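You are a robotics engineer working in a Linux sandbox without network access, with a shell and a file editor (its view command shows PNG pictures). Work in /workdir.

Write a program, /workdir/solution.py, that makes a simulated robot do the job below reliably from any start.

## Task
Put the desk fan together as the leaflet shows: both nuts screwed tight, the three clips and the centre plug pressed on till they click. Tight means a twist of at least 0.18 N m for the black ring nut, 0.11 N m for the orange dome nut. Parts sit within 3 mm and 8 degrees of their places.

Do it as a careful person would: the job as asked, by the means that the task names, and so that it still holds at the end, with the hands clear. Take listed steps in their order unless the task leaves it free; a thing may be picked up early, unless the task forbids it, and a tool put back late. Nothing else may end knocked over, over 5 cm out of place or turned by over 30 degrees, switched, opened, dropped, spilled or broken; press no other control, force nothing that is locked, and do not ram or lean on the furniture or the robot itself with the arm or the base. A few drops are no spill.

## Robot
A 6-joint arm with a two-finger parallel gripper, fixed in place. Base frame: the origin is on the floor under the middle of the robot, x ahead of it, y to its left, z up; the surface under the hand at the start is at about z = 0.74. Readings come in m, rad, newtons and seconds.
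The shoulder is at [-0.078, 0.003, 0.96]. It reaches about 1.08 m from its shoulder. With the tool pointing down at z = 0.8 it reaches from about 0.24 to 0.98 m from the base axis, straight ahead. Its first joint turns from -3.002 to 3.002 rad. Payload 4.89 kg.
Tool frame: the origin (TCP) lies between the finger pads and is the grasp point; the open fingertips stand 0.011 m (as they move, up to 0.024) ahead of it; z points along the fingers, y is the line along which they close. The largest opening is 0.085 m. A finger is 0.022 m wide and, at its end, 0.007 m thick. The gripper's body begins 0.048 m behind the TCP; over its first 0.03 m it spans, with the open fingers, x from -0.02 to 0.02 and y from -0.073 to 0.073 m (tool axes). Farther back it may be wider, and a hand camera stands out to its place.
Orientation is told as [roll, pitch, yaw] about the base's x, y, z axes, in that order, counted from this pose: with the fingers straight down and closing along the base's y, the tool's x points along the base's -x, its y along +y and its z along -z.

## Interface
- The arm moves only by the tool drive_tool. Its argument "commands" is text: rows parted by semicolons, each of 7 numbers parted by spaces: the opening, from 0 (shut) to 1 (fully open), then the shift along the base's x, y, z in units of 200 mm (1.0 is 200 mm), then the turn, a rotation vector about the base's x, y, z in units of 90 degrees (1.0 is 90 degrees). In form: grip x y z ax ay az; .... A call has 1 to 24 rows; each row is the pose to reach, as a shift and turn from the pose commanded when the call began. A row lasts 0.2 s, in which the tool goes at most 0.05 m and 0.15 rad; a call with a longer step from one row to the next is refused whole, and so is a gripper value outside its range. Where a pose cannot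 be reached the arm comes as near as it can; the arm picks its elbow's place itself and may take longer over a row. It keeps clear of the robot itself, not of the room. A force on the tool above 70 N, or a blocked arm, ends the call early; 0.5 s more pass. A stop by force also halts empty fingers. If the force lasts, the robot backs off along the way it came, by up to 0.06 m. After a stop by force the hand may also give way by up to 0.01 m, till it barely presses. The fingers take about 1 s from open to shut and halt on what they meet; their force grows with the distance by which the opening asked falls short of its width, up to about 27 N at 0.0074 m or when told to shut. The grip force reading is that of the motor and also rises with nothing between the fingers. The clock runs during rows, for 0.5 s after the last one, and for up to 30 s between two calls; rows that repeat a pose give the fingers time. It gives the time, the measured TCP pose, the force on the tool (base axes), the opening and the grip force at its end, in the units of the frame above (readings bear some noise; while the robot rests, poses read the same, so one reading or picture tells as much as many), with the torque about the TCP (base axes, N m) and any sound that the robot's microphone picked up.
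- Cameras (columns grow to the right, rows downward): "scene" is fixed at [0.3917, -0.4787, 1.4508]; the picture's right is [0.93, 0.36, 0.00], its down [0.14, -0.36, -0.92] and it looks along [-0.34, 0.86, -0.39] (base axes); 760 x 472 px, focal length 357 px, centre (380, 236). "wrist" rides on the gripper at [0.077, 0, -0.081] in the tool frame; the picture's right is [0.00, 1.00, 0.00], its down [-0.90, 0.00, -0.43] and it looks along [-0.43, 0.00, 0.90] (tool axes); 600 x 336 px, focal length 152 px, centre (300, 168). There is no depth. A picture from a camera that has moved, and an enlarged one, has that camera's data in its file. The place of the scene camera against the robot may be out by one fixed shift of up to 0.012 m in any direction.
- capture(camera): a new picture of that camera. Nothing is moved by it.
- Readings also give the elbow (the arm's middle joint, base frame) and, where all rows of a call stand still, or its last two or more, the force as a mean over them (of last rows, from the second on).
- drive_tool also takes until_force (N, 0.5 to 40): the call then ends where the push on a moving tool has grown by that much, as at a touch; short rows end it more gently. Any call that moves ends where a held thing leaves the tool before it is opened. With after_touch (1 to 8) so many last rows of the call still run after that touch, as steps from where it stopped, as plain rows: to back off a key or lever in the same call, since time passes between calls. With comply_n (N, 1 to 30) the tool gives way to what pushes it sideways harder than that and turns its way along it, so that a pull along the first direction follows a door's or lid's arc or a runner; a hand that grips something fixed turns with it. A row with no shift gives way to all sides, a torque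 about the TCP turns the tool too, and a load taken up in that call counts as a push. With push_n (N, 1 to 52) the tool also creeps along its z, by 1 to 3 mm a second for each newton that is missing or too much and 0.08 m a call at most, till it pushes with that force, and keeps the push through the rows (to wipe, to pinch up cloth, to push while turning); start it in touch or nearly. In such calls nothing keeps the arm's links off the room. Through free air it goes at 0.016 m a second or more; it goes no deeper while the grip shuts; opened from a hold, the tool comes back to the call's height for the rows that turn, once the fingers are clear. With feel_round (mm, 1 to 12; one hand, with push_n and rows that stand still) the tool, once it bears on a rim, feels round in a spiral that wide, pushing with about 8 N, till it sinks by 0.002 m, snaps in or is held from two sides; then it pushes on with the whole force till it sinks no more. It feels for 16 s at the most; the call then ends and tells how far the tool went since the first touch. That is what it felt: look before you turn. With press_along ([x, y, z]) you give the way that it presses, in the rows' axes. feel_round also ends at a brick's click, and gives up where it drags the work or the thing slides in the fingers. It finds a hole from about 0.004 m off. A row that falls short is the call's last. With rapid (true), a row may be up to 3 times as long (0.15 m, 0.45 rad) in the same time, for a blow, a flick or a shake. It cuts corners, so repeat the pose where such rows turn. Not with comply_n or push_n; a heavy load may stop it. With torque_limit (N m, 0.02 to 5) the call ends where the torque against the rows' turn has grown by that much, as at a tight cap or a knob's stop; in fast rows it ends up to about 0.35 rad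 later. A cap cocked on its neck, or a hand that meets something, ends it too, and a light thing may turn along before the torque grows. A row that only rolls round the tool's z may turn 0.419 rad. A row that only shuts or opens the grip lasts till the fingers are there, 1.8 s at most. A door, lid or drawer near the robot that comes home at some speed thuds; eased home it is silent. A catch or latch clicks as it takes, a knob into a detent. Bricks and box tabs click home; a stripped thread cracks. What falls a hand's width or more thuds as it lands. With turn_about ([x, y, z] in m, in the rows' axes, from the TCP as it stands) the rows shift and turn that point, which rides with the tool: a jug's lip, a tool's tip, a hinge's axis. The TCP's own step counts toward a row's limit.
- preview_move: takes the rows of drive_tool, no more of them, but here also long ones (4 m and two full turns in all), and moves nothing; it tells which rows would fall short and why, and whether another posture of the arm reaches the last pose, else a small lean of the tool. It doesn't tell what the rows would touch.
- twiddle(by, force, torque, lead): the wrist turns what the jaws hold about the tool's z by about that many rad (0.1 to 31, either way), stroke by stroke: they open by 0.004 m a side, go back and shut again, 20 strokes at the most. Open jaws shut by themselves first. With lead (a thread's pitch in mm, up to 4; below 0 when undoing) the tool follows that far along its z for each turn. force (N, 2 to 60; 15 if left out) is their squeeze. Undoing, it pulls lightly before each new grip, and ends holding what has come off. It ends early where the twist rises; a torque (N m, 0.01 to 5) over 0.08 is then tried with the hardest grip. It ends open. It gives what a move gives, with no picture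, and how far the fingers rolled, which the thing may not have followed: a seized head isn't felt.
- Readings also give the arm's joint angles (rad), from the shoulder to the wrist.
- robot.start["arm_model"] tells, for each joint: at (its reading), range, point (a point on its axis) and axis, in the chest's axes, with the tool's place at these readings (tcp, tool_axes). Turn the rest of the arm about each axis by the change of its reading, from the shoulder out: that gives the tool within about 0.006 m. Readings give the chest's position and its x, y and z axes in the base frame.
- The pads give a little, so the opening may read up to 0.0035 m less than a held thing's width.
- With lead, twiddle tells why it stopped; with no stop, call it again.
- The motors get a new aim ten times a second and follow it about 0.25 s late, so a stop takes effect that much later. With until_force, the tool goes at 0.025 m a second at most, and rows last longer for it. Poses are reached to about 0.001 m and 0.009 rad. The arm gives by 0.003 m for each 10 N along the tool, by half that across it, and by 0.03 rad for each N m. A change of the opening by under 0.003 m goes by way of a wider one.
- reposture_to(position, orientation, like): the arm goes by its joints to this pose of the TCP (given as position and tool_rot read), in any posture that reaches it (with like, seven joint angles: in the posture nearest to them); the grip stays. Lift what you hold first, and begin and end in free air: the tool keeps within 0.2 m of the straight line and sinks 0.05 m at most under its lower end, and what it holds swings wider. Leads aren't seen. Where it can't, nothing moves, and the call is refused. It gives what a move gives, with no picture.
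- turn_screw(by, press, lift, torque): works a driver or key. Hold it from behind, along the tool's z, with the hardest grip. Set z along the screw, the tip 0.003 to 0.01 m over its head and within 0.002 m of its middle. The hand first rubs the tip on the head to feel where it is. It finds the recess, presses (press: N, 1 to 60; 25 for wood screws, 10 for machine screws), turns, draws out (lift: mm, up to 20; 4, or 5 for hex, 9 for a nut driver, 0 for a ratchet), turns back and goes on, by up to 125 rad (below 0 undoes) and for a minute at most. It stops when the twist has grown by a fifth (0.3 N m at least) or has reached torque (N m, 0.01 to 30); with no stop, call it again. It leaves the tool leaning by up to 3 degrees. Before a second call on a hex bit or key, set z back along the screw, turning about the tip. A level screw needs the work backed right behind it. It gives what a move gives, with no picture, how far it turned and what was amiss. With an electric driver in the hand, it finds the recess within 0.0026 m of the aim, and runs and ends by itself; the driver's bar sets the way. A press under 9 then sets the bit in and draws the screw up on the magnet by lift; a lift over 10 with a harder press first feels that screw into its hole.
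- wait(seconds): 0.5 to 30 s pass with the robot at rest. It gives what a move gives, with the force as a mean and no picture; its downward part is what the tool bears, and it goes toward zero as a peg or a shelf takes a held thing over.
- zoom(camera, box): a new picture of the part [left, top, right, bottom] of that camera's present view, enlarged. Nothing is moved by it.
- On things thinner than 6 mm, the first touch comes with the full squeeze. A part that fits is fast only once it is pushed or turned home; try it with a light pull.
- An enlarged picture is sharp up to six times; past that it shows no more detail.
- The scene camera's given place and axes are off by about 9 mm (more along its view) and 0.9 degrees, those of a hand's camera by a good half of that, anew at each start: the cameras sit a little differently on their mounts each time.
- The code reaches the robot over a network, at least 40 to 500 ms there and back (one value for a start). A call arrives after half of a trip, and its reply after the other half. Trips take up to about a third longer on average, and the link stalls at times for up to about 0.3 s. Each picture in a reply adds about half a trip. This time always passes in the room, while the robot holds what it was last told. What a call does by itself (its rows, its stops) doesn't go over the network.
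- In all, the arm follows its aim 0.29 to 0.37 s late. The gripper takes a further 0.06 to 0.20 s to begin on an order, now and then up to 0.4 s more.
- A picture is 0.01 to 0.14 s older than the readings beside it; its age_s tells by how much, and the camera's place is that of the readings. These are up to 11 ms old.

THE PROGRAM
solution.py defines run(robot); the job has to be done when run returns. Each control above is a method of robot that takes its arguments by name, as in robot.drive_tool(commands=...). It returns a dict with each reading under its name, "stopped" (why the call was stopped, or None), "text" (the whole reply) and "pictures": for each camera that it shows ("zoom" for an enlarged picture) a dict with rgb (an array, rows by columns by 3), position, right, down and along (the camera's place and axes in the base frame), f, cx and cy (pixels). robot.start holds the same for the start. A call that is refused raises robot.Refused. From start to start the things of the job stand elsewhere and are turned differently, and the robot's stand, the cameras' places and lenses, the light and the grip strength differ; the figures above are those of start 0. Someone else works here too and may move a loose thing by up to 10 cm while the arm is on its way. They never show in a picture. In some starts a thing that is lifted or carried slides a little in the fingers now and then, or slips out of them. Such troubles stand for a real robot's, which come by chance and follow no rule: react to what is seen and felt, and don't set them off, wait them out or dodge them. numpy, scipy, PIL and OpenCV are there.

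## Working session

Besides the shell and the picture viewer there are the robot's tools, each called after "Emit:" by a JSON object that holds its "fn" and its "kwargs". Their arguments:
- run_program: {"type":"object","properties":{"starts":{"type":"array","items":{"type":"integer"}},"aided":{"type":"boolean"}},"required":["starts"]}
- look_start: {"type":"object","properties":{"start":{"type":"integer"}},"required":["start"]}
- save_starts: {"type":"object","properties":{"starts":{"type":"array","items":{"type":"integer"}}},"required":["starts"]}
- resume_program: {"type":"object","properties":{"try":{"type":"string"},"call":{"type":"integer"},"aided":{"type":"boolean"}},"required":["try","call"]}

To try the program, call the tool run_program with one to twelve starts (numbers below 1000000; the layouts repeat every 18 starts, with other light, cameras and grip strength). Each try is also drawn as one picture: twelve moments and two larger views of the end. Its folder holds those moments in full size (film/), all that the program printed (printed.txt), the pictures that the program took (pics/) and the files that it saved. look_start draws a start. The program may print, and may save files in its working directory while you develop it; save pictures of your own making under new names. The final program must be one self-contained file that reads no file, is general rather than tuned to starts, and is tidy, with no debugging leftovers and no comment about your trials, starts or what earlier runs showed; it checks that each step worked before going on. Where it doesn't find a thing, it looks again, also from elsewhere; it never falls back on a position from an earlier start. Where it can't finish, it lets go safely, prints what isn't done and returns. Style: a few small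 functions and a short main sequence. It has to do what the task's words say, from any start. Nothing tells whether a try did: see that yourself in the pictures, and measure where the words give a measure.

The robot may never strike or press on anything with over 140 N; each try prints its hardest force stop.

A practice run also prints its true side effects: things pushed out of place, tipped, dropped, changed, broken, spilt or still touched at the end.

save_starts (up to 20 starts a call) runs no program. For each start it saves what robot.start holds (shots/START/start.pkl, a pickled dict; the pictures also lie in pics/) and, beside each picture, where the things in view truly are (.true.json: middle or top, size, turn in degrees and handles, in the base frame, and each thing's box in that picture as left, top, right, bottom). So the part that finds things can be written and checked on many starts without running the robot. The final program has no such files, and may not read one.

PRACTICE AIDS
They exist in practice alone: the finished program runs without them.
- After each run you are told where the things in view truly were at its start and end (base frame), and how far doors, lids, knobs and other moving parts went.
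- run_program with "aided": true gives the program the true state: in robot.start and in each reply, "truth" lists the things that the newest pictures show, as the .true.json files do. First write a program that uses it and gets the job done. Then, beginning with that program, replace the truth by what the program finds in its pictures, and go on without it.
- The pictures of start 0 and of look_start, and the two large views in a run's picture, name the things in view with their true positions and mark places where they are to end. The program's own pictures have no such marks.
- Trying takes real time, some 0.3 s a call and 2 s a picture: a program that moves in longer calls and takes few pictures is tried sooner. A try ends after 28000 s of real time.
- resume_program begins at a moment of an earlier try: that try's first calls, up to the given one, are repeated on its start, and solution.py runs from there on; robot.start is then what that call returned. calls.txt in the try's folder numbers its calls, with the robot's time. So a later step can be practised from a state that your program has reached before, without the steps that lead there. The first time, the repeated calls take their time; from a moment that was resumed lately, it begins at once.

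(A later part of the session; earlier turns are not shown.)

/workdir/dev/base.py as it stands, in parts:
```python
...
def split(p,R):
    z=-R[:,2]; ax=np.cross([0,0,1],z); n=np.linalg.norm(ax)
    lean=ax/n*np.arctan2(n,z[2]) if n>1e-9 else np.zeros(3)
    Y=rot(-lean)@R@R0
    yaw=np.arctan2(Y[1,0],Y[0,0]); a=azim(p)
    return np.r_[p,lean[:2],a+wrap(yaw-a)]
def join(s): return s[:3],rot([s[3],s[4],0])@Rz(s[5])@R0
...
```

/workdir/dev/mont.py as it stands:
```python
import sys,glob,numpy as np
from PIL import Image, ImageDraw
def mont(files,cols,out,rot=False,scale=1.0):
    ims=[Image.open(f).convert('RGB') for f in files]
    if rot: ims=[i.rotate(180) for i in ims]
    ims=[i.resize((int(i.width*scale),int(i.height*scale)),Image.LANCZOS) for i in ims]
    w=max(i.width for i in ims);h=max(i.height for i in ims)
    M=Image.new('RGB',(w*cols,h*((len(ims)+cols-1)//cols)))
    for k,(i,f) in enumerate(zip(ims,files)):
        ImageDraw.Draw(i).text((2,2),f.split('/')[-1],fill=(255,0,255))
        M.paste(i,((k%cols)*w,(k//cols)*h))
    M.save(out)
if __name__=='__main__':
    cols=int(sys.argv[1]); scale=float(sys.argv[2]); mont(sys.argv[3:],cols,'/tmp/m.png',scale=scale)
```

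Emit:
{"fn": "run_program", "kwargs": {"starts": [18,19,20,21,22,23,24,25,26], "aided": true}}

```text
start 18: the program ran to its end; ended at 13 s after 8 calls; force stops 0; side effects: none; picture: runs/005_start18/film.png
truly, at the start (base frame, m): back guard middle [0.038, 0.662, 0.779], turned 20.0 degrees; blue rotor middle [-0.176, 0.542, 0.765], turned -165.0 degrees; front guard middle [0.475, 0.646, 0.774], turned 91.0 degrees; black ring nut middle [0.167, 0.483, 0.759], turned -120.0 degrees; orange dome nut middle [0.497, 0.417, 0.748], turned 96.0 degrees; teal stud clip middle [0.637, 0.654, 0.76], turned -120.0 degrees; teal stud clip middle [0.355, 0.644, 0.76], turned 105.0 degrees; teal stud clip middle [0.632, 0.492, 0.76], turned -63.0 degrees; teal centre plug middle [0.52, 0.493, 0.763], turned -108.0 degrees; fan body middle [0.25, 0.635, 0.812], turned 0.0 degrees; fan kit board middle [0.25, 0.62, 0.772], turned 0.0 degrees
truly, at the end (base frame, m): back guard middle [0.038, 0.662, 0.779], turned 20.0 degrees; blue rotor middle [-0.176, 0.542, 0.765], turned -165.0 degrees; front guard middle [0.475, 0.646, 0.774], turned 91.0 degrees; black ring nut middle [0.167, 0.483, 0.759], turned -120.0 degrees; orange dome nut middle [0.497, 0.417, 0.748], turned 96.0 degrees; teal stud clip middle [0.637, 0.654, 0.76], turned -120.0 degrees; teal stud clip middle [0.355, 0.644, 0.76], turned 105.0 degrees; teal stud clip middle [0.632, 0.492, 0.76], turned -63.0 degrees; teal centre plug middle [0.52, 0.493, 0.763], turned -108.0 degrees; fan body middle [0.25, 0.635, 0.812], turned 0.0 degrees; fan kit board middle [0.25, 0.62, 0.772], turned 0.0 degrees
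body {'name': 'fan body', 'centre': [0.25, 0.635, 0.812], 'size': [0.104, 0.184, 0.121], 'yaw': 0.0, 'tilt': 0, 'foot_top_z': [0.752, 0.873]} {'name': 'fan kit board', 'centre': [0.25, 0.62, 0.772], 'size': [0.88, 0.32, 0.064], 'yaw': 0.0, 'tilt': 0, 'foot_top_z': [0.74, 0.804]}

start 19: the program ran to its end; ended at 14 s after 8 calls; force stops 0; side effects: none; picture: runs/005_start19/film.png
truly, at the start (base frame, m): back guard middle [0.47, 0.638, 0.779], turned -40.0 degrees; blue rotor middle [0.23, 0.53, 0.76], turned -156.0 degrees; front guard middle [0.76, 0.317, 0.774], turned -60.0 degrees; black ring nut middle [0.322, 0.427, 0.747], turned 171.0 degrees; orange dome nut middle [0.687, 0.112, 0.76], turned 165.0 degrees; teal stud clip middle [0.548, 0.302, 0.76], turned 143.0 degrees; teal centre plug middle [0.566, 0.18, 0.751], turned 143.0 degrees
truly, at the end (base frame, m): back guard middle [0.47, 0.638, 0.779], turned -40.0 degrees; blue rotor middle [0.23, 0.53, 0.76], turned -156.0 degrees; front guard middle [0.76, 0.317, 0.774], turned -60.0 degrees; black ring nut middle [0.322, 0.427, 0.747], turned 171.0 degrees; orange dome nut middle [0.687, 0.112, 0.76], turned 165.0 degrees; teal stud clip middle [0.721, 0.151, 0.76], turned 75.0 degrees; teal stud clip middle [0.862, 0.176, 0.76], turned -122.0 degrees; teal stud clip middle [0.548, 0.302, 0.76], turned 143.0 degrees; teal centre plug middle [0.566, 0.18, 0.751], turned 143.0 degrees; fan body middle [0.59, 0.449, 0.812], turned -45.0 degrees; fan kit board middle [0.58, 0.438, 0.772], turned -45.0 degrees
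body {'name': 'fan body', 'centre': [0.59, 0.449, 0.812], 'size': [0.104, 0.184, 0.121], 'yaw': -45.0, 'tilt': 0, 'foot_top_z': [0.752, 0.873]} {'name': 'fan kit board', 'centre': [0.58, 0.438, 0.772], 'size': [0.88, 0.32, 0.064], 'yaw': -45.0, 'tilt': 0, 'foot_top_z': [0.74, 0.804]}

start 20: the program ran to its end; ended at 14 s after 8 calls; force stops 0; side effects: none; picture: runs/005_start20/film.png
truly, at the start (base frame, m): back guard middle [0.188, 0.612, 0.779], turned 20.0 degrees; blue rotor middle [0.119, 0.378, 0.757], turned 159.0 degrees; front guard middle [0.567, 0.622, 0.774], turned -90.0 degrees; black ring nut middle [0.254, 0.368, 0.747], turned -22.0 degrees; orange dome nut middle [0.832, 0.482, 0.76], turned -91.0 degrees; teal stud clip middle [0.422, 0.427, 0.76], turned 61.0 degrees; teal stud clip middle [0.618, 0.369, 0.748], turned 46.0 degrees; teal centre plug middle [0.808, 0.59, 0.763], turned 78.0 degrees
truly, at the end (base frame, m): back guard middle [0.188, 0.612, 0.779], turned 20.0 degrees; blue rotor middle [0.119, 0.378, 0.757], turned 159.0 degrees; front guard middle [0.567, 0.622, 0.774], turned -90.0 degrees; black ring nut middle [0.254, 0.368, 0.747], turned -22.0 degrees; orange dome nut middle [0.832, 0.482, 0.76], turned -91.0 degrees; teal stud clip middle [0.422, 0.427, 0.76], turned 61.0 degrees; teal stud clip middle [0.618, 0.369, 0.748], turned 46.0 degrees; teal stud clip middle [0.791, 0.422, 0.76], turned 147.0 degrees; teal centre plug middle [0.808, 0.59, 0.763], turned 78.0 degrees; fan body middle [0.4, 0.585, 0.812], turned 0.0 degrees; fan kit board middle [0.4, 0.57, 0.772], turned 0.0 degrees
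body {'name': 'fan body', 'centre': [0.4, 0.585, 0.812], 'size': [0.104, 0.184, 0.121], 'yaw': 0.0, 'tilt': 0, 'foot_top_z': [0.752, 0.873]} {'name': 'fan kit board', 'centre': [0.4, 0.57, 0.772], 'size': [0.88, 0.32, 0.064], 'yaw': 0.0, 'tilt': 0, 'foot_top_z': [0.74, 0.804]}

start 21: the program ran to its end; ended at 13 s after 8 calls; force stops 0; side effects: none; picture: runs/005_start21/film.png
truly, at the start (base frame, m): back guard middle [0.53, 0.476, 0.779], turned -25.0 degrees; blue rotor middle [0.28, 0.415, 0.759], turned -50.0 degrees; front guard middle [0.863, 0.157, 0.774], turned 140.0 degrees; black ring nut middle [0.518, 0.163, 0.747], turned 51.0 degrees; orange dome nut middle [0.822, -0.055, 0.76], turned 123.0 degrees; teal stud clip middle [0.629, 0.122, 0.76], turned -49.0 degrees; teal stud clip middle [0.709, 0.182, 0.76], turned -106.0 degrees; teal centre plug middle [0.694, -0.016, 0.751], turned 108.0 degrees; fan body middle [0.661, 0.308, 0.812], turned -45.0 degrees; fan kit board middle [0.651, 0.297, 0.772], turned -45.0 degrees
truly, at the end (base frame, m): back guard middle [0.53, 0.476, 0.779], turned -25.0 degrees; blue rotor middle [0.28, 0.415, 0.759], turned -50.0 degrees; front guard middle [0.863, 0.157, 0.774], turned 140.0 degrees; black ring nut middle [0.518, 0.163, 0.747], turned 51.0 degrees; orange dome nut middle [0.822, -0.055, 0.76], turned 123.0 degrees; teal stud clip middle [0.629, 0.122, 0.76], turned -49.0 degrees; teal stud clip middle [0.785, -0.023, 0.76], turned 64.0 degrees; teal stud clip middle [0.709, 0.182, 0.76], turned -106.0 degrees; teal centre plug middle [0.694, -0.016, 0.751], turned 108.0 degrees; fan body middle [0.661, 0.308, 0.812], turned -45.0 degrees; fan kit board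 middle [0.651, 0.297, 0.772], turned -45.0 degrees
body {'name': 'fan body', 'centre': [0.661, 0.308, 0.812], 'size': [0.104, 0.184, 0.121], 'yaw': -45.0, 'tilt': 0, 'foot_top_z': [0.752, 0.873]} {'name': 'fan kit board', 'centre': [0.651, 0.297, 0.772], 'size': [0.88, 0.32, 0.064], 'yaw': -45.0, 'tilt': 0, 'foot_top_z': [0.74, 0.804]}

start 22: the program ran to its end; ended at 12 s after 8 calls; force stops 0; side effects: none; picture: runs/005_start22/film.png
truly, at the start (base frame, m): back guard middle [0.188, 0.662, 0.779], turned 20.0 degrees; blue rotor middle [-0.001, 0.45, 0.763], turned -89.0 degrees; front guard middle [0.613, 0.662, 0.774], turned -15.0 degrees; black ring nut middle [0.305, 0.415, 0.747], turned 22.0 degrees; orange dome nut middle [0.564, 0.423, 0.748], turned 71.0 degrees; teal stud clip middle [0.485, 0.43, 0.748], turned -43.0 degrees; teal stud clip middle [0.68, 0.435, 0.748], turned -33.0 degrees; teal stud clip middle [0.72, 0.407, 0.747], turned -159.0 degrees; teal centre plug middle [0.622, 0.437, 0.751], turned 170.0 degrees
truly, at the end (base frame, m): back guard middle [0.188, 0.662, 0.779], turned 20.0 degrees; blue rotor middle [-0.001, 0.45, 0.763], turned -89.0 degrees; front guard middle [0.613, 0.662, 0.774], turned -15.0 degrees; black ring nut middle [0.305, 0.415, 0.747], turned 22.0 degrees; orange dome nut middle [0.564, 0.423, 0.748], turned 71.0 degrees; teal stud clip middle [0.485, 0.43, 0.748], turned -43.0 degrees; teal stud clip middle [0.68, 0.435, 0.748], turned -33.0 degrees; teal stud clip middle [0.72, 0.407, 0.747], turned -159.0 degrees; teal centre plug middle [0.622, 0.437, 0.751], turned 170.0 degrees; fan body middle [0.4, 0.635, 0.812], turned 0.0 degrees; fan kit board middle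 [0.4, 0.62, 0.772], turned 0.0 degrees
body {'name': 'fan body', 'centre': [0.4, 0.635, 0.812], 'size': [0.104, 0.184, 0.121], 'yaw': 0.0, 'tilt': 0, 'foot_top_z': [0.752, 0.873]} {'name': 'fan kit board', 'centre': [0.4, 0.62, 0.772], 'size': [0.88, 0.32, 0.064], 'yaw': 0.0, 'tilt': 0, 'foot_top_z': [0.74, 0.804]}

start 23: the program ran to its end; ended at 13 s after 8 calls; force stops 0; side effects: none; picture: runs/005_start23/film.png
truly, at the start (base frame, m): back guard middle [0.544, 0.53, 0.779], turned -62.0 degrees; blue rotor middle [0.296, 0.449, 0.757], turned 143.0 degrees; front guard middle [0.814, 0.252, 0.774], turned 57.0 degrees; black ring nut middle [0.398, 0.66, 0.759], turned -60.0 degrees; orange dome nut middle [0.83, -0.011, 0.76], turned 178.0 degrees; teal stud clip middle [0.528, 0.33, 0.76], turned -86.0 degrees; teal stud clip middle [0.748, -0.021, 0.748], turned -119.0 degrees; teal centre plug middle [0.638, 0.123, 0.751], turned 107.0 degrees
truly, at the end (base frame, m): back guard middle [0.544, 0.53, 0.779], turned -62.0 degrees; blue rotor middle [0.296, 0.449, 0.757], turned 143.0 degrees; front guard middle [0.814, 0.252, 0.774], turned 57.0 degrees; black ring nut middle [0.398, 0.66, 0.759], turned -60.0 degrees; orange dome nut middle [0.83, -0.011, 0.76], turned 178.0 degrees; teal stud clip middle [0.528, 0.33, 0.76], turned -86.0 degrees; teal stud clip middle [0.748, -0.021, 0.748], turned -119.0 degrees; teal stud clip middle [0.938, -0.006, 0.748], turned -12.0 degrees; teal centre plug middle [0.638, 0.123, 0.751], turned 107.0 degrees; fan body middle [0.661, 0.378, 0.812], turned -45.0 degrees; fan kit board middle [0.651, 0.368, 0.772], turned -45.0 degrees
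body {'name': 'fan body', 'centre': [0.661, 0.378, 0.812], 'size': [0.104, 0.184, 0.121], 'yaw': -45.0, 'tilt': 0, 'foot_top_z': [0.752, 0.873]} {'name': 'fan kit board', 'centre': [0.651, 0.368, 0.772], 'size': [0.88, 0.32, 0.064], 'yaw': -45.0, 'tilt': 0, 'foot_top_z': [0.74, 0.804]}

start 24: the program ran to its end; ended at 16 s after 8 calls; force stops 0; side effects: none; picture: runs/005_start24/film.png
truly, at the start (base frame, m): back guard middle [0.088, 0.612, 0.779], turned 20.0 degrees; blue rotor middle [-0.054, 0.494, 0.765], turned 0.0 degrees; front guard middle [0.508, 0.611, 0.774], turned 112.0 degrees; black ring nut middle [0.324, 0.398, 0.755], turned 142.0 degrees; orange dome nut middle [0.224, 0.428, 0.76], turned -103.0 degrees; teal stud clip middle [0.482, 0.431, 0.76], turned 44.0 degrees; teal stud clip middle [0.581, 0.393, 0.748], turned -54.0 degrees; teal stud clip middle [0.436, 0.379, 0.748], turned -115.0 degrees; teal centre plug middle [0.725, 0.466, 0.763], turned 70.0 degrees; fan body middle [0.3, 0.585, 0.812], turned 0.0 degrees; fan kit board middle [0.3, 0.57, 0.772], turned 0.0 degrees; fan leaflet middle [0.277, 0.849, 0.873], turned -1.0 degrees
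truly, at the end (base frame, m): back guard middle [0.088, 0.612, 0.779], turned 20.0 degrees; blue rotor middle [-0.054, 0.494, 0.765], turned 0.0 degrees; front guard middle [0.508, 0.611, 0.774], turned 112.0 degrees; black ring nut middle [0.324, 0.398, 0.755], turned 142.0 degrees; orange dome nut middle [0.224, 0.428, 0.76], turned -103.0 degrees; teal stud clip middle [0.482, 0.431, 0.76], turned 44.0 degrees; teal stud clip middle [0.581, 0.393, 0.748], turned -54.0 degrees; teal stud clip middle [0.436, 0.379, 0.748], turned -115.0 degrees; teal centre plug middle [0.725, 0.466, 0.763], turned 70.0 degrees; fan body middle [0.3, 0.585, 0.812], turned 0.0 degrees; fan kit board middle [0.3, 0.57, 0.772], turned 0.0 degrees
body {'name': 'fan body', 'centre': [0.3, 0.585, 0.812], 'size': [0.104, 0.184, 0.121], 'yaw': 0.0, 'tilt': 0, 'foot_top_z': [0.752, 0.873]} {'name': 'fan kit board', 'centre': [0.3, 0.57, 0.772], 'size': [0.88, 0.32, 0.064], 'yaw': 0.0, 'tilt': 0, 'foot_top_z': [0.74, 0.804]}

start 25: the program ran to its end; ended at 12 s after 8 calls; force stops 0; side effects: none; picture: runs/005_start25/film.png
truly, at the start (base frame, m): back guard middle [0.138, 0.612, 0.779], turned 20.0 degrees; blue rotor middle [-0.083, 0.541, 0.765], turned 162.0 degrees; front guard middle [0.563, 0.612, 0.774], turned -15.0 degrees; black ring nut middle [0.183, 0.366, 0.747], turned 45.0 degrees; orange dome nut middle [0.408, 0.44, 0.76], turned 131.0 degrees; teal stud clip middle [0.749, 0.624, 0.76], turned -19.0 degrees; teal stud clip middle [0.526, 0.392, 0.748], turned 130.0 degrees; teal stud clip middle [0.78, 0.447, 0.76], turned 166.0 degrees; teal centre plug middle [0.449, 0.374, 0.751], turned 116.0 degrees; fan body middle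 [0.35, 0.585, 0.812], turned 0.0 degrees; fan kit board middle [0.35, 0.57, 0.772], turned 0.0 degrees; fan leaflet middle [0.35, 0.847, 0.873], turned 0.0 degrees
truly, at the end (base frame, m): back guard middle [0.138, 0.612, 0.779], turned 20.0 degrees; blue rotor middle [-0.083, 0.541, 0.765], turned 162.0 degrees; front guard middle [0.563, 0.612, 0.774], turned -15.0 degrees; black ring nut middle [0.183, 0.366, 0.747], turned 45.0 degrees; orange dome nut middle [0.408, 0.44, 0.76], turned 131.0 degrees; teal stud clip middle [0.749, 0.624, 0.76], turned -19.0 degrees; teal stud clip middle [0.526, 0.392, 0.748], turned 130.0 degrees; teal stud clip middle [0.78, 0.447, 0.76], turned 166.0 degrees; teal centre plug middle [0.449, 0.374, 0.751], turned 116.0 degrees; fan body middle [0.35, 0.585, 0.812], turned 0.0 degrees; fan kit board middle [0.35, 0.57, 0.772], turned 0.0 degrees
body {'name': 'fan body', 'centre': [0.35, 0.585, 0.812], 'size': [0.104, 0.184, 0.121], 'yaw': 0.0, 'tilt': 0, 'foot_top_z': [0.752, 0.873]} {'name': 'fan kit board', 'centre': [0.35, 0.57, 0.772], 'size': [0.88, 0.32, 0.064], 'yaw': 0.0, 'tilt': 0, 'foot_top_z': [0.74, 0.804]}

start 26: the program ran to its end; ended at 12 s after 8 calls; force stops 0; side effects: none; picture: runs/005_start26/film.png
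truly, at the start (base frame, m): back guard middle [0.088, 0.662, 0.779], turned 20.0 degrees; blue rotor middle [-0.116, 0.494, 0.765], turned -178.0 degrees; front guard middle [0.476, 0.663, 0.774], turned 177.0 degrees; black ring nut middle [0.072, 0.486, 0.759], turned 83.0 degrees; orange dome nut middle [0.336, 0.425, 0.749], turned -135.0 degrees; teal stud clip middle [0.659, 0.434, 0.748], turned -168.0 degrees; teal centre plug middle [0.689, 0.524, 0.763], turned 135.0 degrees; fan body middle [0.3, 0.635, 0.812], turned 0.0 degrees; fan kit board middle [0.3, 0.62, 0.772], turned 0.0 degrees; fan leaflet middle [0.3, 0.897, 0.873], turned 0.0 degrees
truly, at the end (base frame, m): back guard middle [0.088, 0.662, 0.779], turned 20.0 degrees; blue rotor middle [-0.116, 0.494, 0.765], turned -178.0 degrees; front guard middle [0.476, 0.663, 0.774], turned 177.0 degrees; black ring nut middle [0.072, 0.486, 0.759], turned 83.0 degrees; orange dome nut middle [0.336, 0.425, 0.749], turned -135.0 degrees; teal stud clip middle [0.659, 0.434, 0.748], turned -168.0 degrees; teal stud clip middle [0.625, 0.533, 0.76], turned -57.0 degrees; teal stud clip middle [0.78, 0.584, 0.748], turned -139.0 degrees; teal centre plug middle [0.689, 0.524, 0.763], turned 135.0 degrees; fan body middle [0.3, 0.635, 0.812], turned 0.0 degrees; fan kit board middle [0.3, 0.62, 0.772], turned 0.0 degrees
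body {'name': 'fan body', 'centre': [0.3, 0.635, 0.812], 'size': [0.104, 0.184, 0.121], 'yaw': 0.0, 'tilt': 0, 'foot_top_z': [0.752, 0.873]} {'name': 'fan kit board', 'centre': [0.3, 0.62, 0.772], 'size': [0.88, 0.32, 0.064], 'yaw': 0.0, 'tilt': 0, 'foot_top_z': [0.74, 0.804]}
```

```bash
ls /workdir/runs /workdir/runs/*start18
```

```text
/workdir/runs:
002_start0
003_start0
004_start0
005_start18
005_start19
005_start20
005_start21
005_start22
005_start23
005_start24
005_start25
005_start26

/workdir/runs/005_start18:
calls.txt
film
film.png
pics
printed.txt
solution.py
truth.pkl
```

Emit:
{"fn": "run_program", "kwargs": {"starts": [27,28,29,30,31,32,33,34,35], "aided": true}}

```text
start 27: the program ran to its end; ended at 11 s after 8 calls; force stops 0; side effects: none; picture: runs/006_start27/film.png
truly, at the start (base frame, m): back guard middle [0.238, 0.612, 0.779], turned 20.0 degrees; blue rotor middle [0.023, 0.426, 0.765], turned 12.0 degrees; front guard middle [0.689, 0.599, 0.774], turned 102.0 degrees; black ring nut middle [0.245, 0.44, 0.759], turned 43.0 degrees; orange dome nut middle [0.531, 0.705, 0.76], turned -166.0 degrees; teal stud clip middle [0.465, 0.443, 0.76], turned 106.0 degrees; teal centre plug middle [0.623, 0.416, 0.763], turned 142.0 degrees; fan body middle [0.45, 0.585, 0.812], turned 0.0 degrees; fan kit board middle [0.45, 0.57, 0.772], turned 0.0 degrees
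truly, at the end (base frame, m): back guard middle [0.238, 0.612, 0.779], turned 20.0 degrees; blue rotor middle [0.023, 0.426, 0.765], turned 12.0 degrees; front guard middle [0.689, 0.599, 0.774], turned 102.0 degrees; black ring nut middle [0.245, 0.44, 0.759], turned 43.0 degrees; orange dome nut middle [0.531, 0.705, 0.76], turned -166.0 degrees; teal stud clip middle [0.861, 0.583, 0.76], turned 168.0 degrees; teal stud clip middle [0.465, 0.443, 0.76], turned 106.0 degrees; teal stud clip middle [0.53, 0.517, 0.76], turned 152.0 degrees; teal centre plug middle [0.623, 0.416, 0.763], turned 142.0 degrees; fan body middle [0.45, 0.585, 0.812], turned 0.0 degrees; fan kit board middle [0.45, 0.57, 0.772], turned 0.0 degrees
body {'name': 'fan body', 'centre': [0.45, 0.585, 0.812], 'size': [0.104, 0.184, 0.121], 'yaw': 0.0, 'tilt': 0, 'foot_top_z': [0.752, 0.873]} {'name': 'fan kit board', 'centre': [0.45, 0.57, 0.772], 'size': [0.88, 0.32, 0.064], 'yaw': 0.0, 'tilt': 0, 'foot_top_z': [0.74, 0.804]}

start 28: the program ran to its end; ended at 12 s after 8 calls; force stops 0; side effects: none; picture: runs/006_start28/film.png
truly, at the start (base frame, m): back guard middle [0.188, 0.662, 0.779], turned 20.0 degrees; blue rotor middle [0.046, 0.544, 0.765], turned 0.0 degrees; front guard middle [0.577, 0.665, 0.774], turned 80.0 degrees; black ring nut middle [0.504, 0.427, 0.747], turned 117.0 degrees; orange dome nut middle [0.346, 0.473, 0.76], turned -58.0 degrees; teal stud clip middle [0.386, 0.488, 0.76], turned -38.0 degrees; teal stud clip middle [0.429, 0.498, 0.76], turned -136.0 degrees; teal centre plug middle [0.799, 0.635, 0.763], turned -92.0 degrees; fan body middle [0.4, 0.635, 0.812], turned 0.0 degrees; fan kit board middle [0.4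, 0.62, 0.772], turned 0.0 degrees
truly, at the end (base frame, m): back guard middle [0.188, 0.662, 0.779], turned 20.0 degrees; blue rotor middle [0.046, 0.544, 0.765], turned 0.0 degrees; front guard middle [0.577, 0.665, 0.774], turned 80.0 degrees; black ring nut middle [0.504, 0.427, 0.747], turned 117.0 degrees; orange dome nut middle [0.346, 0.473, 0.76], turned -58.0 degrees; teal stud clip middle [0.386, 0.488, 0.76], turned -38.0 degrees; teal stud clip middle [0.429, 0.498, 0.76], turned -136.0 degrees; teal stud clip middle [0.701, 0.467, 0.76], turned -175.0 degrees; teal centre plug middle [0.799, 0.635, 0.763], turned -92.0 degrees; fan body middle [0.4, 0.635, 0.812], turned 0.0 degrees; fan kit board middle [0.4, 0.62, 0.772], turned 0.0 degrees
body {'name': 'fan body', 'centre': [0.4, 0.635, 0.812], 'size': [0.104, 0.184, 0.121], 'yaw': 0.0, 'tilt': 0, 'foot_top_z': [0.752, 0.873]} {'name': 'fan kit board', 'centre': [0.4, 0.62, 0.772], 'size': [0.88, 0.32, 0.064], 'yaw': 0.0, 'tilt': 0, 'foot_top_z': [0.74, 0.804]}

start 29: the program ran to its end; ended at 12 s after 8 calls; force stops 0; side effects: none; picture: runs/006_start29/film.png
truly, at the start (base frame, m): back guard middle [0.088, 0.612, 0.779], turned 20.0 degrees; blue rotor middle [-0.054, 0.494, 0.765], turned 0.0 degrees; front guard middle [0.486, 0.598, 0.774], turned -103.0 degrees; black ring nut middle [0.308, 0.423, 0.759], turned -51.0 degrees; orange dome nut middle [0.418, 0.373, 0.748], turned -103.0 degrees; teal stud clip middle [0.658, 0.382, 0.748], turned 132.0 degrees; teal stud clip middle [0.469, 0.461, 0.76], turned 105.0 degrees; teal stud clip middle [0.674, 0.435, 0.76], turned -86.0 degrees; teal centre plug middle [0.733, 0.452, 0.763], turned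 8.0 degrees; fan body middle [0.3, 0.585, 0.812], turned 0.0 degrees; fan kit board middle [0.3, 0.57, 0.772], turned 0.0 degrees
truly, at the end (base frame, m): back guard middle [0.088, 0.612, 0.779], turned 20.0 degrees; blue rotor middle [-0.054, 0.494, 0.765], turned 0.0 degrees; front guard middle [0.486, 0.598, 0.774], turned -103.0 degrees; black ring nut middle [0.308, 0.423, 0.759], turned -51.0 degrees; orange dome nut middle [0.418, 0.373, 0.748], turned -103.0 degrees; teal stud clip middle [0.658, 0.382, 0.748], turned 132.0 degrees; teal stud clip middle [0.469, 0.461, 0.76], turned 105.0 degrees; teal stud clip middle [0.674, 0.435, 0.76], turned -86.0 degrees; teal centre plug middle [0.733, 0.452, 0.763], turned 8.0 degrees; fan body middle [0.3, 0.585, 0.812], turned 0.0 degrees; fan kit board middle [0.3, 0.57, 0.772], turned 0.0 degrees
body {'name': 'fan body', 'centre': [0.3, 0.585, 0.812], 'size': [0.104, 0.184, 0.121], 'yaw': 0.0, 'tilt': 0, 'foot_top_z': [0.752, 0.873]} {'name': 'fan kit board', 'centre': [0.3, 0.57, 0.772], 'size': [0.88, 0.32, 0.064], 'yaw': 0.0, 'tilt': 0, 'foot_top_z': [0.74, 0.804]}

start 30: the program ran to its end; ended at 11 s after 8 calls; force stops 0; side effects: none; picture: runs/006_start30/film.png
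truly, at the start (base frame, m): back guard middle [0.238, 0.612, 0.779], turned 20.0 degrees; blue rotor middle [0.096, 0.494, 0.765], turned 0.0 degrees; front guard middle [0.706, 0.628, 0.774], turned 5.0 degrees; black ring nut middle [0.385, 0.43, 0.759], turned -80.0 degrees; orange dome nut middle [0.481, 0.713, 0.76], turned -157.0 degrees; teal stud clip middle [0.813, 0.356, 0.747], turned -4.0 degrees; teal stud clip middle [0.744, 0.365, 0.748], turned 14.0 degrees; teal stud clip middle [0.559, 0.427, 0.76], turned 144.0 degrees; teal centre plug middle [0.533, 0.376, 0.751], turned -150.0 degrees
truly, at the end (base frame, m): back guard middle [0.238, 0.612, 0.779], turned 20.0 degrees; blue rotor middle [0.096, 0.494, 0.765], turned 0.0 degrees; front guard middle [0.706, 0.628, 0.774], turned 5.0 degrees; black ring nut middle [0.385, 0.43, 0.759], turned -80.0 degrees; orange dome nut middle [0.481, 0.713, 0.76], turned -157.0 degrees; teal stud clip middle [0.813, 0.356, 0.747], turned -4.0 degrees; teal stud clip middle [0.744, 0.365, 0.748], turned 14.0 degrees; teal stud clip middle [0.559, 0.427, 0.76], turned 144.0 degrees; teal centre plug middle [0.533, 0.376, 0.751], turned -150.0 degrees; fan body middle [0.45, 0.585, 0.812], turned 0.0 degrees; fan kit board middle [0.45, 0.57, 0.772], turned 0.0 degrees
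body {'name': 'fan body', 'centre': [0.45, 0.585, 0.812], 'size': [0.104, 0.184, 0.121], 'yaw': 0.0, 'tilt': 0, 'foot_top_z': [0.752, 0.873]} {'name': 'fan kit board', 'centre': [0.45, 0.57, 0.772], 'size': [0.88, 0.32, 0.064], 'yaw': 0.0, 'tilt': 0, 'foot_top_z': [0.74, 0.804]}

start 31: the program ran to its end; ended at 13 s after 8 calls; force stops 0; side effects: none; picture: runs/006_start31/film.png
truly, at the start (base frame, m): back guard middle [0.138, 0.612, 0.779], turned 20.0 degrees; blue rotor middle [0.183, 0.374, 0.757], turned 98.0 degrees; front guard middle [0.563, 0.612, 0.774], turned -15.0 degrees; black ring nut middle [-0.026, 0.394, 0.754], turned 92.0 degrees; orange dome nut middle [0.292, 0.39, 0.748], turned -29.0 degrees; teal stud clip middle [0.783, 0.443, 0.76], turned -33.0 degrees; teal stud clip middle [0.409, 0.423, 0.76], turned 159.0 degrees; teal stud clip middle [0.524, 0.366, 0.748], turned -115.0 degrees; teal centre plug middle [0.724, 0.574, 0.763], turned -26.0 degrees; fan body middle [0.35, 0.585, 0.812], turned 0.0 degrees
truly, at the end (base frame, m): back guard middle [0.138, 0.612, 0.779], turned 20.0 degrees; blue rotor middle [0.183, 0.374, 0.757], turned 98.0 degrees; front guard middle [0.563, 0.612, 0.774], turned -15.0 degrees; black ring nut middle [-0.026, 0.394, 0.754], turned 92.0 degrees; orange dome nut middle [0.292, 0.39, 0.748], turned -29.0 degrees; teal stud clip middle [0.783, 0.443, 0.76], turned -33.0 degrees; teal stud clip middle [0.409, 0.423, 0.76], turned 159.0 degrees; teal stud clip middle [0.524, 0.366, 0.748], turned -115.0 degrees; teal centre plug middle [0.724, 0.574, 0.763], turned -26.0 degrees; fan body middle [0.35, 0.585, 0.812], turned 0.0 degrees; fan kit board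 middle [0.35, 0.57, 0.772], turned 0.0 degrees
body {'name': 'fan body', 'centre': [0.35, 0.585, 0.812], 'size': [0.104, 0.184, 0.121], 'yaw': 0.0, 'tilt': 0, 'foot_top_z': [0.752, 0.873]} {'name': 'fan kit board', 'centre': [0.35, 0.57, 0.772], 'size': [0.88, 0.32, 0.064], 'yaw': 0.0, 'tilt': 0, 'foot_top_z': [0.74, 0.804]}

start 32: the program ran to its end; ended at 11 s after 8 calls; force stops 0; side effects: none; picture: runs/006_start32/film.png
truly, at the start (base frame, m): back guard middle [0.657, 0.013, 0.779], turned 7.0 degrees; blue rotor middle [0.535, 0.243, 0.765], turned 45.0 degrees; front guard middle [0.662, -0.413, 0.774], turned -105.0 degrees; black ring nut middle [0.486, -0.318, 0.759], turned 146.0 degrees; orange dome nut middle [0.433, -0.46, 0.748], turned 149.0 degrees; teal stud clip middle [0.546, -0.613, 0.76], turned -152.0 degrees; teal stud clip middle [0.619, -0.667, 0.748], turned -56.0 degrees; teal stud clip middle [0.674, -0.606, 0.76], turned -73.0 degrees; teal centre plug middle [0.499, -0.59, 0.763], turned 16.0 degrees; fan body middle [0.635, -0.2, 0.812], turned -90.0 degrees; fan kit board middle [0.62, -0.2, 0.772], turned -90.0 degrees
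truly, at the end (base frame, m): back guard middle [0.657, 0.013, 0.779], turned 7.0 degrees; blue rotor middle [0.535, 0.243, 0.765], turned 45.0 degrees; front guard middle [0.662, -0.413, 0.774], turned -105.0 degrees; black ring nut middle [0.486, -0.318, 0.759], turned 146.0 degrees; orange dome nut middle [0.433, -0.46, 0.748], turned 149.0 degrees; teal stud clip middle [0.546, -0.613, 0.76], turned -152.0 degrees; teal stud clip middle [0.619, -0.667, 0.748], turned -56.0 degrees; teal stud clip middle [0.674, -0.606, 0.76], turned -73.0 degrees; teal centre plug middle [0.499, -0.59, 0.763], turned 16.0 degrees; fan body middle [0.635, -0.2, 0.812], turned -90.0 degrees; fan kit board middle [0.62, -0.2, 0.772], turned -90.0 degrees
body {'name': 'fan body', 'centre': [0.635, -0.2, 0.812], 'size': [0.104, 0.184, 0.121], 'yaw': -90.0, 'tilt': 0, 'foot_top_z': [0.752, 0.873]} {'name': 'fan kit board', 'centre': [0.62, -0.2, 0.772], 'size': [0.88, 0.32, 0.064], 'yaw': -90.0, 'tilt': 0, 'foot_top_z': [0.74, 0.804]}

start 33: the program ran to its end; ended at 11 s after 8 calls; force stops 0; side effects: none; picture: runs/006_start33/film.png
truly, at the start (base frame, m): back guard middle [0.83, -0.318, 0.779], turned -115.0 degrees; blue rotor middle [0.92, -0.075, 0.763], turned 32.0 degrees; front guard middle [0.555, -0.584, 0.774], turned -141.0 degrees; black ring nut middle [0.501, -0.372, 0.759], turned -118.0 degrees; orange dome nut middle [0.263, -0.559, 0.748], turned -153.0 degrees; teal stud clip middle [0.38, -0.463, 0.747], turned -132.0 degrees; teal stud clip middle [0.382, -0.431, 0.748], turned 92.0 degrees; teal stud clip middle [0.393, -0.735, 0.76], turned -139.0 degrees; teal centre plug middle [0.341, -0.78, 0.751], turned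 48.0 degrees; fan body middle [0.661, -0.449, 0.812], turned -135.0 degrees; fan kit board middle [0.65, -0.439, 0.772], turned -135.0 degrees
truly, at the end (base frame, m): back guard middle [0.83, -0.318, 0.779], turned -115.0 degrees; blue rotor middle [0.92, -0.075, 0.763], turned 32.0 degrees; front guard middle [0.555, -0.584, 0.774], turned -141.0 degrees; black ring nut middle [0.501, -0.372, 0.759], turned -118.0 degrees; orange dome nut middle [0.263, -0.559, 0.748], turned -153.0 degrees; teal stud clip middle [0.38, -0.463, 0.747], turned -132.0 degrees; teal stud clip middle [0.382, -0.431, 0.748], turned 92.0 degrees; teal stud clip middle [0.393, -0.735, 0.76], turned -139.0 degrees; teal centre plug middle [0.341, -0.78, 0.751], turned 48.0 degrees; fan body middle [0.661, -0.449, 0.812], turned -135.0 degrees; fan kit board middle [0.65, -0.439, 0.772], turned -135.0 degrees
body {'name': 'fan body', 'centre': [0.661, -0.449, 0.812], 'size': [0.104, 0.184, 0.121], 'yaw': -135.0, 'tilt': 0, 'foot_top_z': [0.752, 0.873]} {'name': 'fan kit board', 'centre': [0.65, -0.439, 0.772], 'size': [0.88, 0.32, 0.064], 'yaw': -135.0, 'tilt': 0, 'foot_top_z': [0.74, 0.804]}

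start 34: the program ran to its end; ended at 12 s after 8 calls; force stops 0; side effects: none; picture: runs/006_start34/film.png
truly, at the start (base frame, m): back guard middle [0.138, 0.662, 0.779], turned 20.0 degrees; blue rotor middle [-0.082, 0.592, 0.765], turned 21.0 degrees; front guard middle [0.563, 0.662, 0.774], turned -15.0 degrees; black ring nut middle [0.214, 0.496, 0.759], turned 66.0 degrees; orange dome nut middle [0.765, 0.508, 0.76], turned -148.0 degrees; teal centre plug middle [0.66, 0.427, 0.751], turned 106.0 degrees; fan body middle [0.35, 0.635, 0.812], turned 0.0 degrees; fan kit board middle [0.35, 0.62, 0.772], turned 0.0 degrees; fan leaflet middle [0.35, 0.897, 0.873], turned 0.0 degrees
truly, at the end (base frame, m): back guard middle [0.138, 0.662, 0.779], turned 20.0 degrees; blue rotor middle [-0.082, 0.592, 0.765], turned 21.0 degrees; front guard middle [0.563, 0.662, 0.774], turned -15.0 degrees; black ring nut middle [0.214, 0.496, 0.759], turned 66.0 degrees; orange dome nut middle [0.765, 0.508, 0.76], turned -148.0 degrees; teal stud clip middle [0.598, 0.452, 0.748], turned -108.0 degrees; teal stud clip middle [0.418, 0.425, 0.748], turned 148.0 degrees; teal stud clip middle [0.747, 0.556, 0.76], turned -50.0 degrees; teal centre plug middle [0.66, 0.427, 0.751], turned 106.0 degrees; fan body middle [0.35, 0.635, 0.812], turned 0.0 degrees; fan kit board middle [0.35, 0.62, 0.772], turned 0.0 degrees
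body {'name': 'fan body', 'centre': [0.35, 0.635, 0.812], 'size': [0.104, 0.184, 0.121], 'yaw': 0.0, 'tilt': 0, 'foot_top_z': [0.752, 0.873]} {'name': 'fan kit board', 'centre': [0.35, 0.62, 0.772], 'size': [0.88, 0.32, 0.064], 'yaw': 0.0, 'tilt': 0, 'foot_top_z': [0.74, 0.804]}

start 35: the program ran to its end; ended at 14 s after 8 calls; force stops 0; side effects: none; picture: runs/006_start35/film.png
truly, at the start (base frame, m): back guard middle [0.138, 0.612, 0.779], turned 20.0 degrees; blue rotor middle [-0.062, 0.416, 0.765], turned -91.0 degrees; front guard middle [0.534, 0.603, 0.774], turned 94.0 degrees; black ring nut middle [-0.024, 0.532, 0.759], turned 13.0 degrees; orange dome nut middle [0.702, 0.641, 0.76], turned -46.0 degrees; teal stud clip middle [0.361, 0.434, 0.76], turned -122.0 degrees; teal stud clip middle [0.783, 0.505, 0.76], turned -175.0 degrees; teal stud clip middle [0.518, 0.382, 0.748], turned 22.0 degrees; teal centre plug middle [0.614, 0.395, 0.751], turned -56.0 degrees; fan body middle [0.35, 0.585, 0.812], turned 0.0 degrees; fan kit board middle [0.35, 0.57, 0.772], turned 0.0 degrees; fan leaflet middle [0.35, 0.847, 0.873], turned 0.0 degrees; red t-shirt middle [-0.114, 0.842, 0.774]
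truly, at the end (base frame, m): back guard middle [0.138, 0.612, 0.779], turned 20.0 degrees; blue rotor middle [-0.062, 0.416, 0.765], turned -91.0 degrees; front guard middle [0.534, 0.603, 0.774], turned 94.0 degrees; black ring nut middle [-0.024, 0.532, 0.759], turned 13.0 degrees; orange dome nut middle [0.702, 0.641, 0.76], turned -46.0 degrees; teal stud clip middle [0.361, 0.434, 0.76], turned -122.0 degrees; teal stud clip middle [0.783, 0.505, 0.76], turned -175.0 degrees; teal stud clip middle [0.518, 0.382, 0.748], turned 22.0 degrees; teal centre plug middle [0.614, 0.395, 0.751], turned -56.0 degrees; fan body middle [0.35, 0.585, 0.812], turned 0.0 degrees; fan kit board middle [0.35, 0.57, 0.772], turned 0.0 degrees
body {'name': 'fan body', 'centre': [0.35, 0.585, 0.812], 'size': [0.104, 0.184, 0.121], 'yaw': 0.0, 'tilt': 0, 'foot_top_z': [0.752, 0.873]} {'name': 'fan kit board', 'centre': [0.35, 0.57, 0.772], 'size': [0.88, 0.32, 0.064], 'yaw': 0.0, 'tilt': 0, 'foot_top_z': [0.74, 0.804]}
```

```bash
cd /workdir; python3 - <<'EOF'
import pickle,glob,numpy as np
L={}
for d in sorted(glob.glob('runs/00[56]_*'),key=lambda s:int(s.split('start')[1])):
    s=int(d.split('start')[1])%18
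    t=pickle.load(open(d+'/truth.pkl','rb'))
    T={}
    for l in t['log']:
        for o in l: T[(o['name'],round(o['centre'][0],2),round(o['centre'][1],2))]=o
    c,sn=np.cos(t['yaw']),np.sin(t['yaw'])
    out=[]
    for o in T.values():
        if o['name'].startswith('fan') or 'shirt' in o['name']: continue
        d_=np.array(o['centre'])-t['M']; r=np.hypot(o['centre'][0]-.06,o['centre'][1])
        nm=o['name'].replace('teal ','').split()[-1 if 'nut' not in o['name'] and 'guard' not in o['name'] else -2]
        if o.get('tilt') or r>0.88: out.append(f"{nm}({c*d_[0]+sn*d_[1]:.2f},{-sn*d_[0]+c*d_[1]:.2f},{o['centre'][2]}) t{o.get('tilt')} r{r:.2f}")
    L[s]=dict(M=t['M'],yaw=t['yaw'],things=list(T.values()))
    print(s,t['M'][:2].round(3),round(np.degrees(t['yaw'])),len([o for o in T.values() if 'clip' in o['name']]),'|'.join(out))
pickle.dump(L,open('dev/layouts.pkl','wb'))
EOF
python3 dev/mont.py 3 1.0 runs/005_start2[2346]/pics/*zoom.png
```

```text
0 [0.25  0.585] 0 3 
1 [0.555 0.414] -45 3 rotor(-0.31,-0.15,0.76) t14 r0.56
2 [0.4   0.535] 0 3 rotor(-0.28,-0.16,0.757) t9 r0.38|dome(0.43,-0.05,0.76) t0 r0.91|plug(0.41,0.06,0.763) t0 r0.95
3 [0.626 0.273] -45 3 rotor(-0.35,-0.14,0.759) t9 r0.47
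4 [0.4   0.585] 0 3 rotor(-0.40,-0.13,0.763) t14 r0.45|clip(0.32,-0.18,0.747) t90 r0.78|plug(0.22,-0.15,0.751) t33 r0.71
5 [0.626 0.343] -45 3 rotor(-0.31,-0.16,0.757) t9 r0.51
6 [0.3   0.535] 0 3 ring(0.02,-0.14,0.755) t22 r0.48
7 [0.35  0.535] 0 3 clip(0.40,0.09,0.76) t0 r0.93
8 [0.3   0.585] 0 3 dome(0.04,-0.16,0.749) t180 r0.51|clip(0.48,-0.00,0.748) t0 r0.93
9 [0.45  0.535] 0 3 clip(0.41,0.05,0.76) t0 r0.99
10 [0.4   0.585] 0 3 plug(0.40,0.05,0.763) t0 r0.97
11 [0.3   0.535] 0 3 
12 [0.45  0.535] 0 3 front(0.26,0.09,0.774) t0 r0.90|clip(0.36,-0.18,0.747) t89 r0.83
13 [0.35  0.535] 0 3 rotor(-0.17,-0.16,0.757) t9 r0.39|ring(-0.38,-0.14,0.754) t20 r0.40|plug(0.37,0.04,0.763) t33 r0.88
14 [ 0.585 -0.2  ] -90 3 
15 [ 0.626 -0.414] -135 3 rotor(-0.45,-0.03,0.763) t16 r0.86|clip(0.21,-0.14,0.747) t90 r0.56|plug(0.46,0.06,0.751) t33 r0.83
16 [0.35  0.585] 0 3 clip(0.40,-0.03,0.76) t0 r0.88|plug(0.31,-0.16,0.751) t33 r0.74
17 [0.35  0.535] 0 3 dome(0.35,0.11,0.76) t0 r0.91|clip(0.43,-0.03,0.76) t0 r0.88|clip(0.17,-0.15,0.748) t180 r0.60|plug(0.26,-0.14,0.751) t33 r0.68
```

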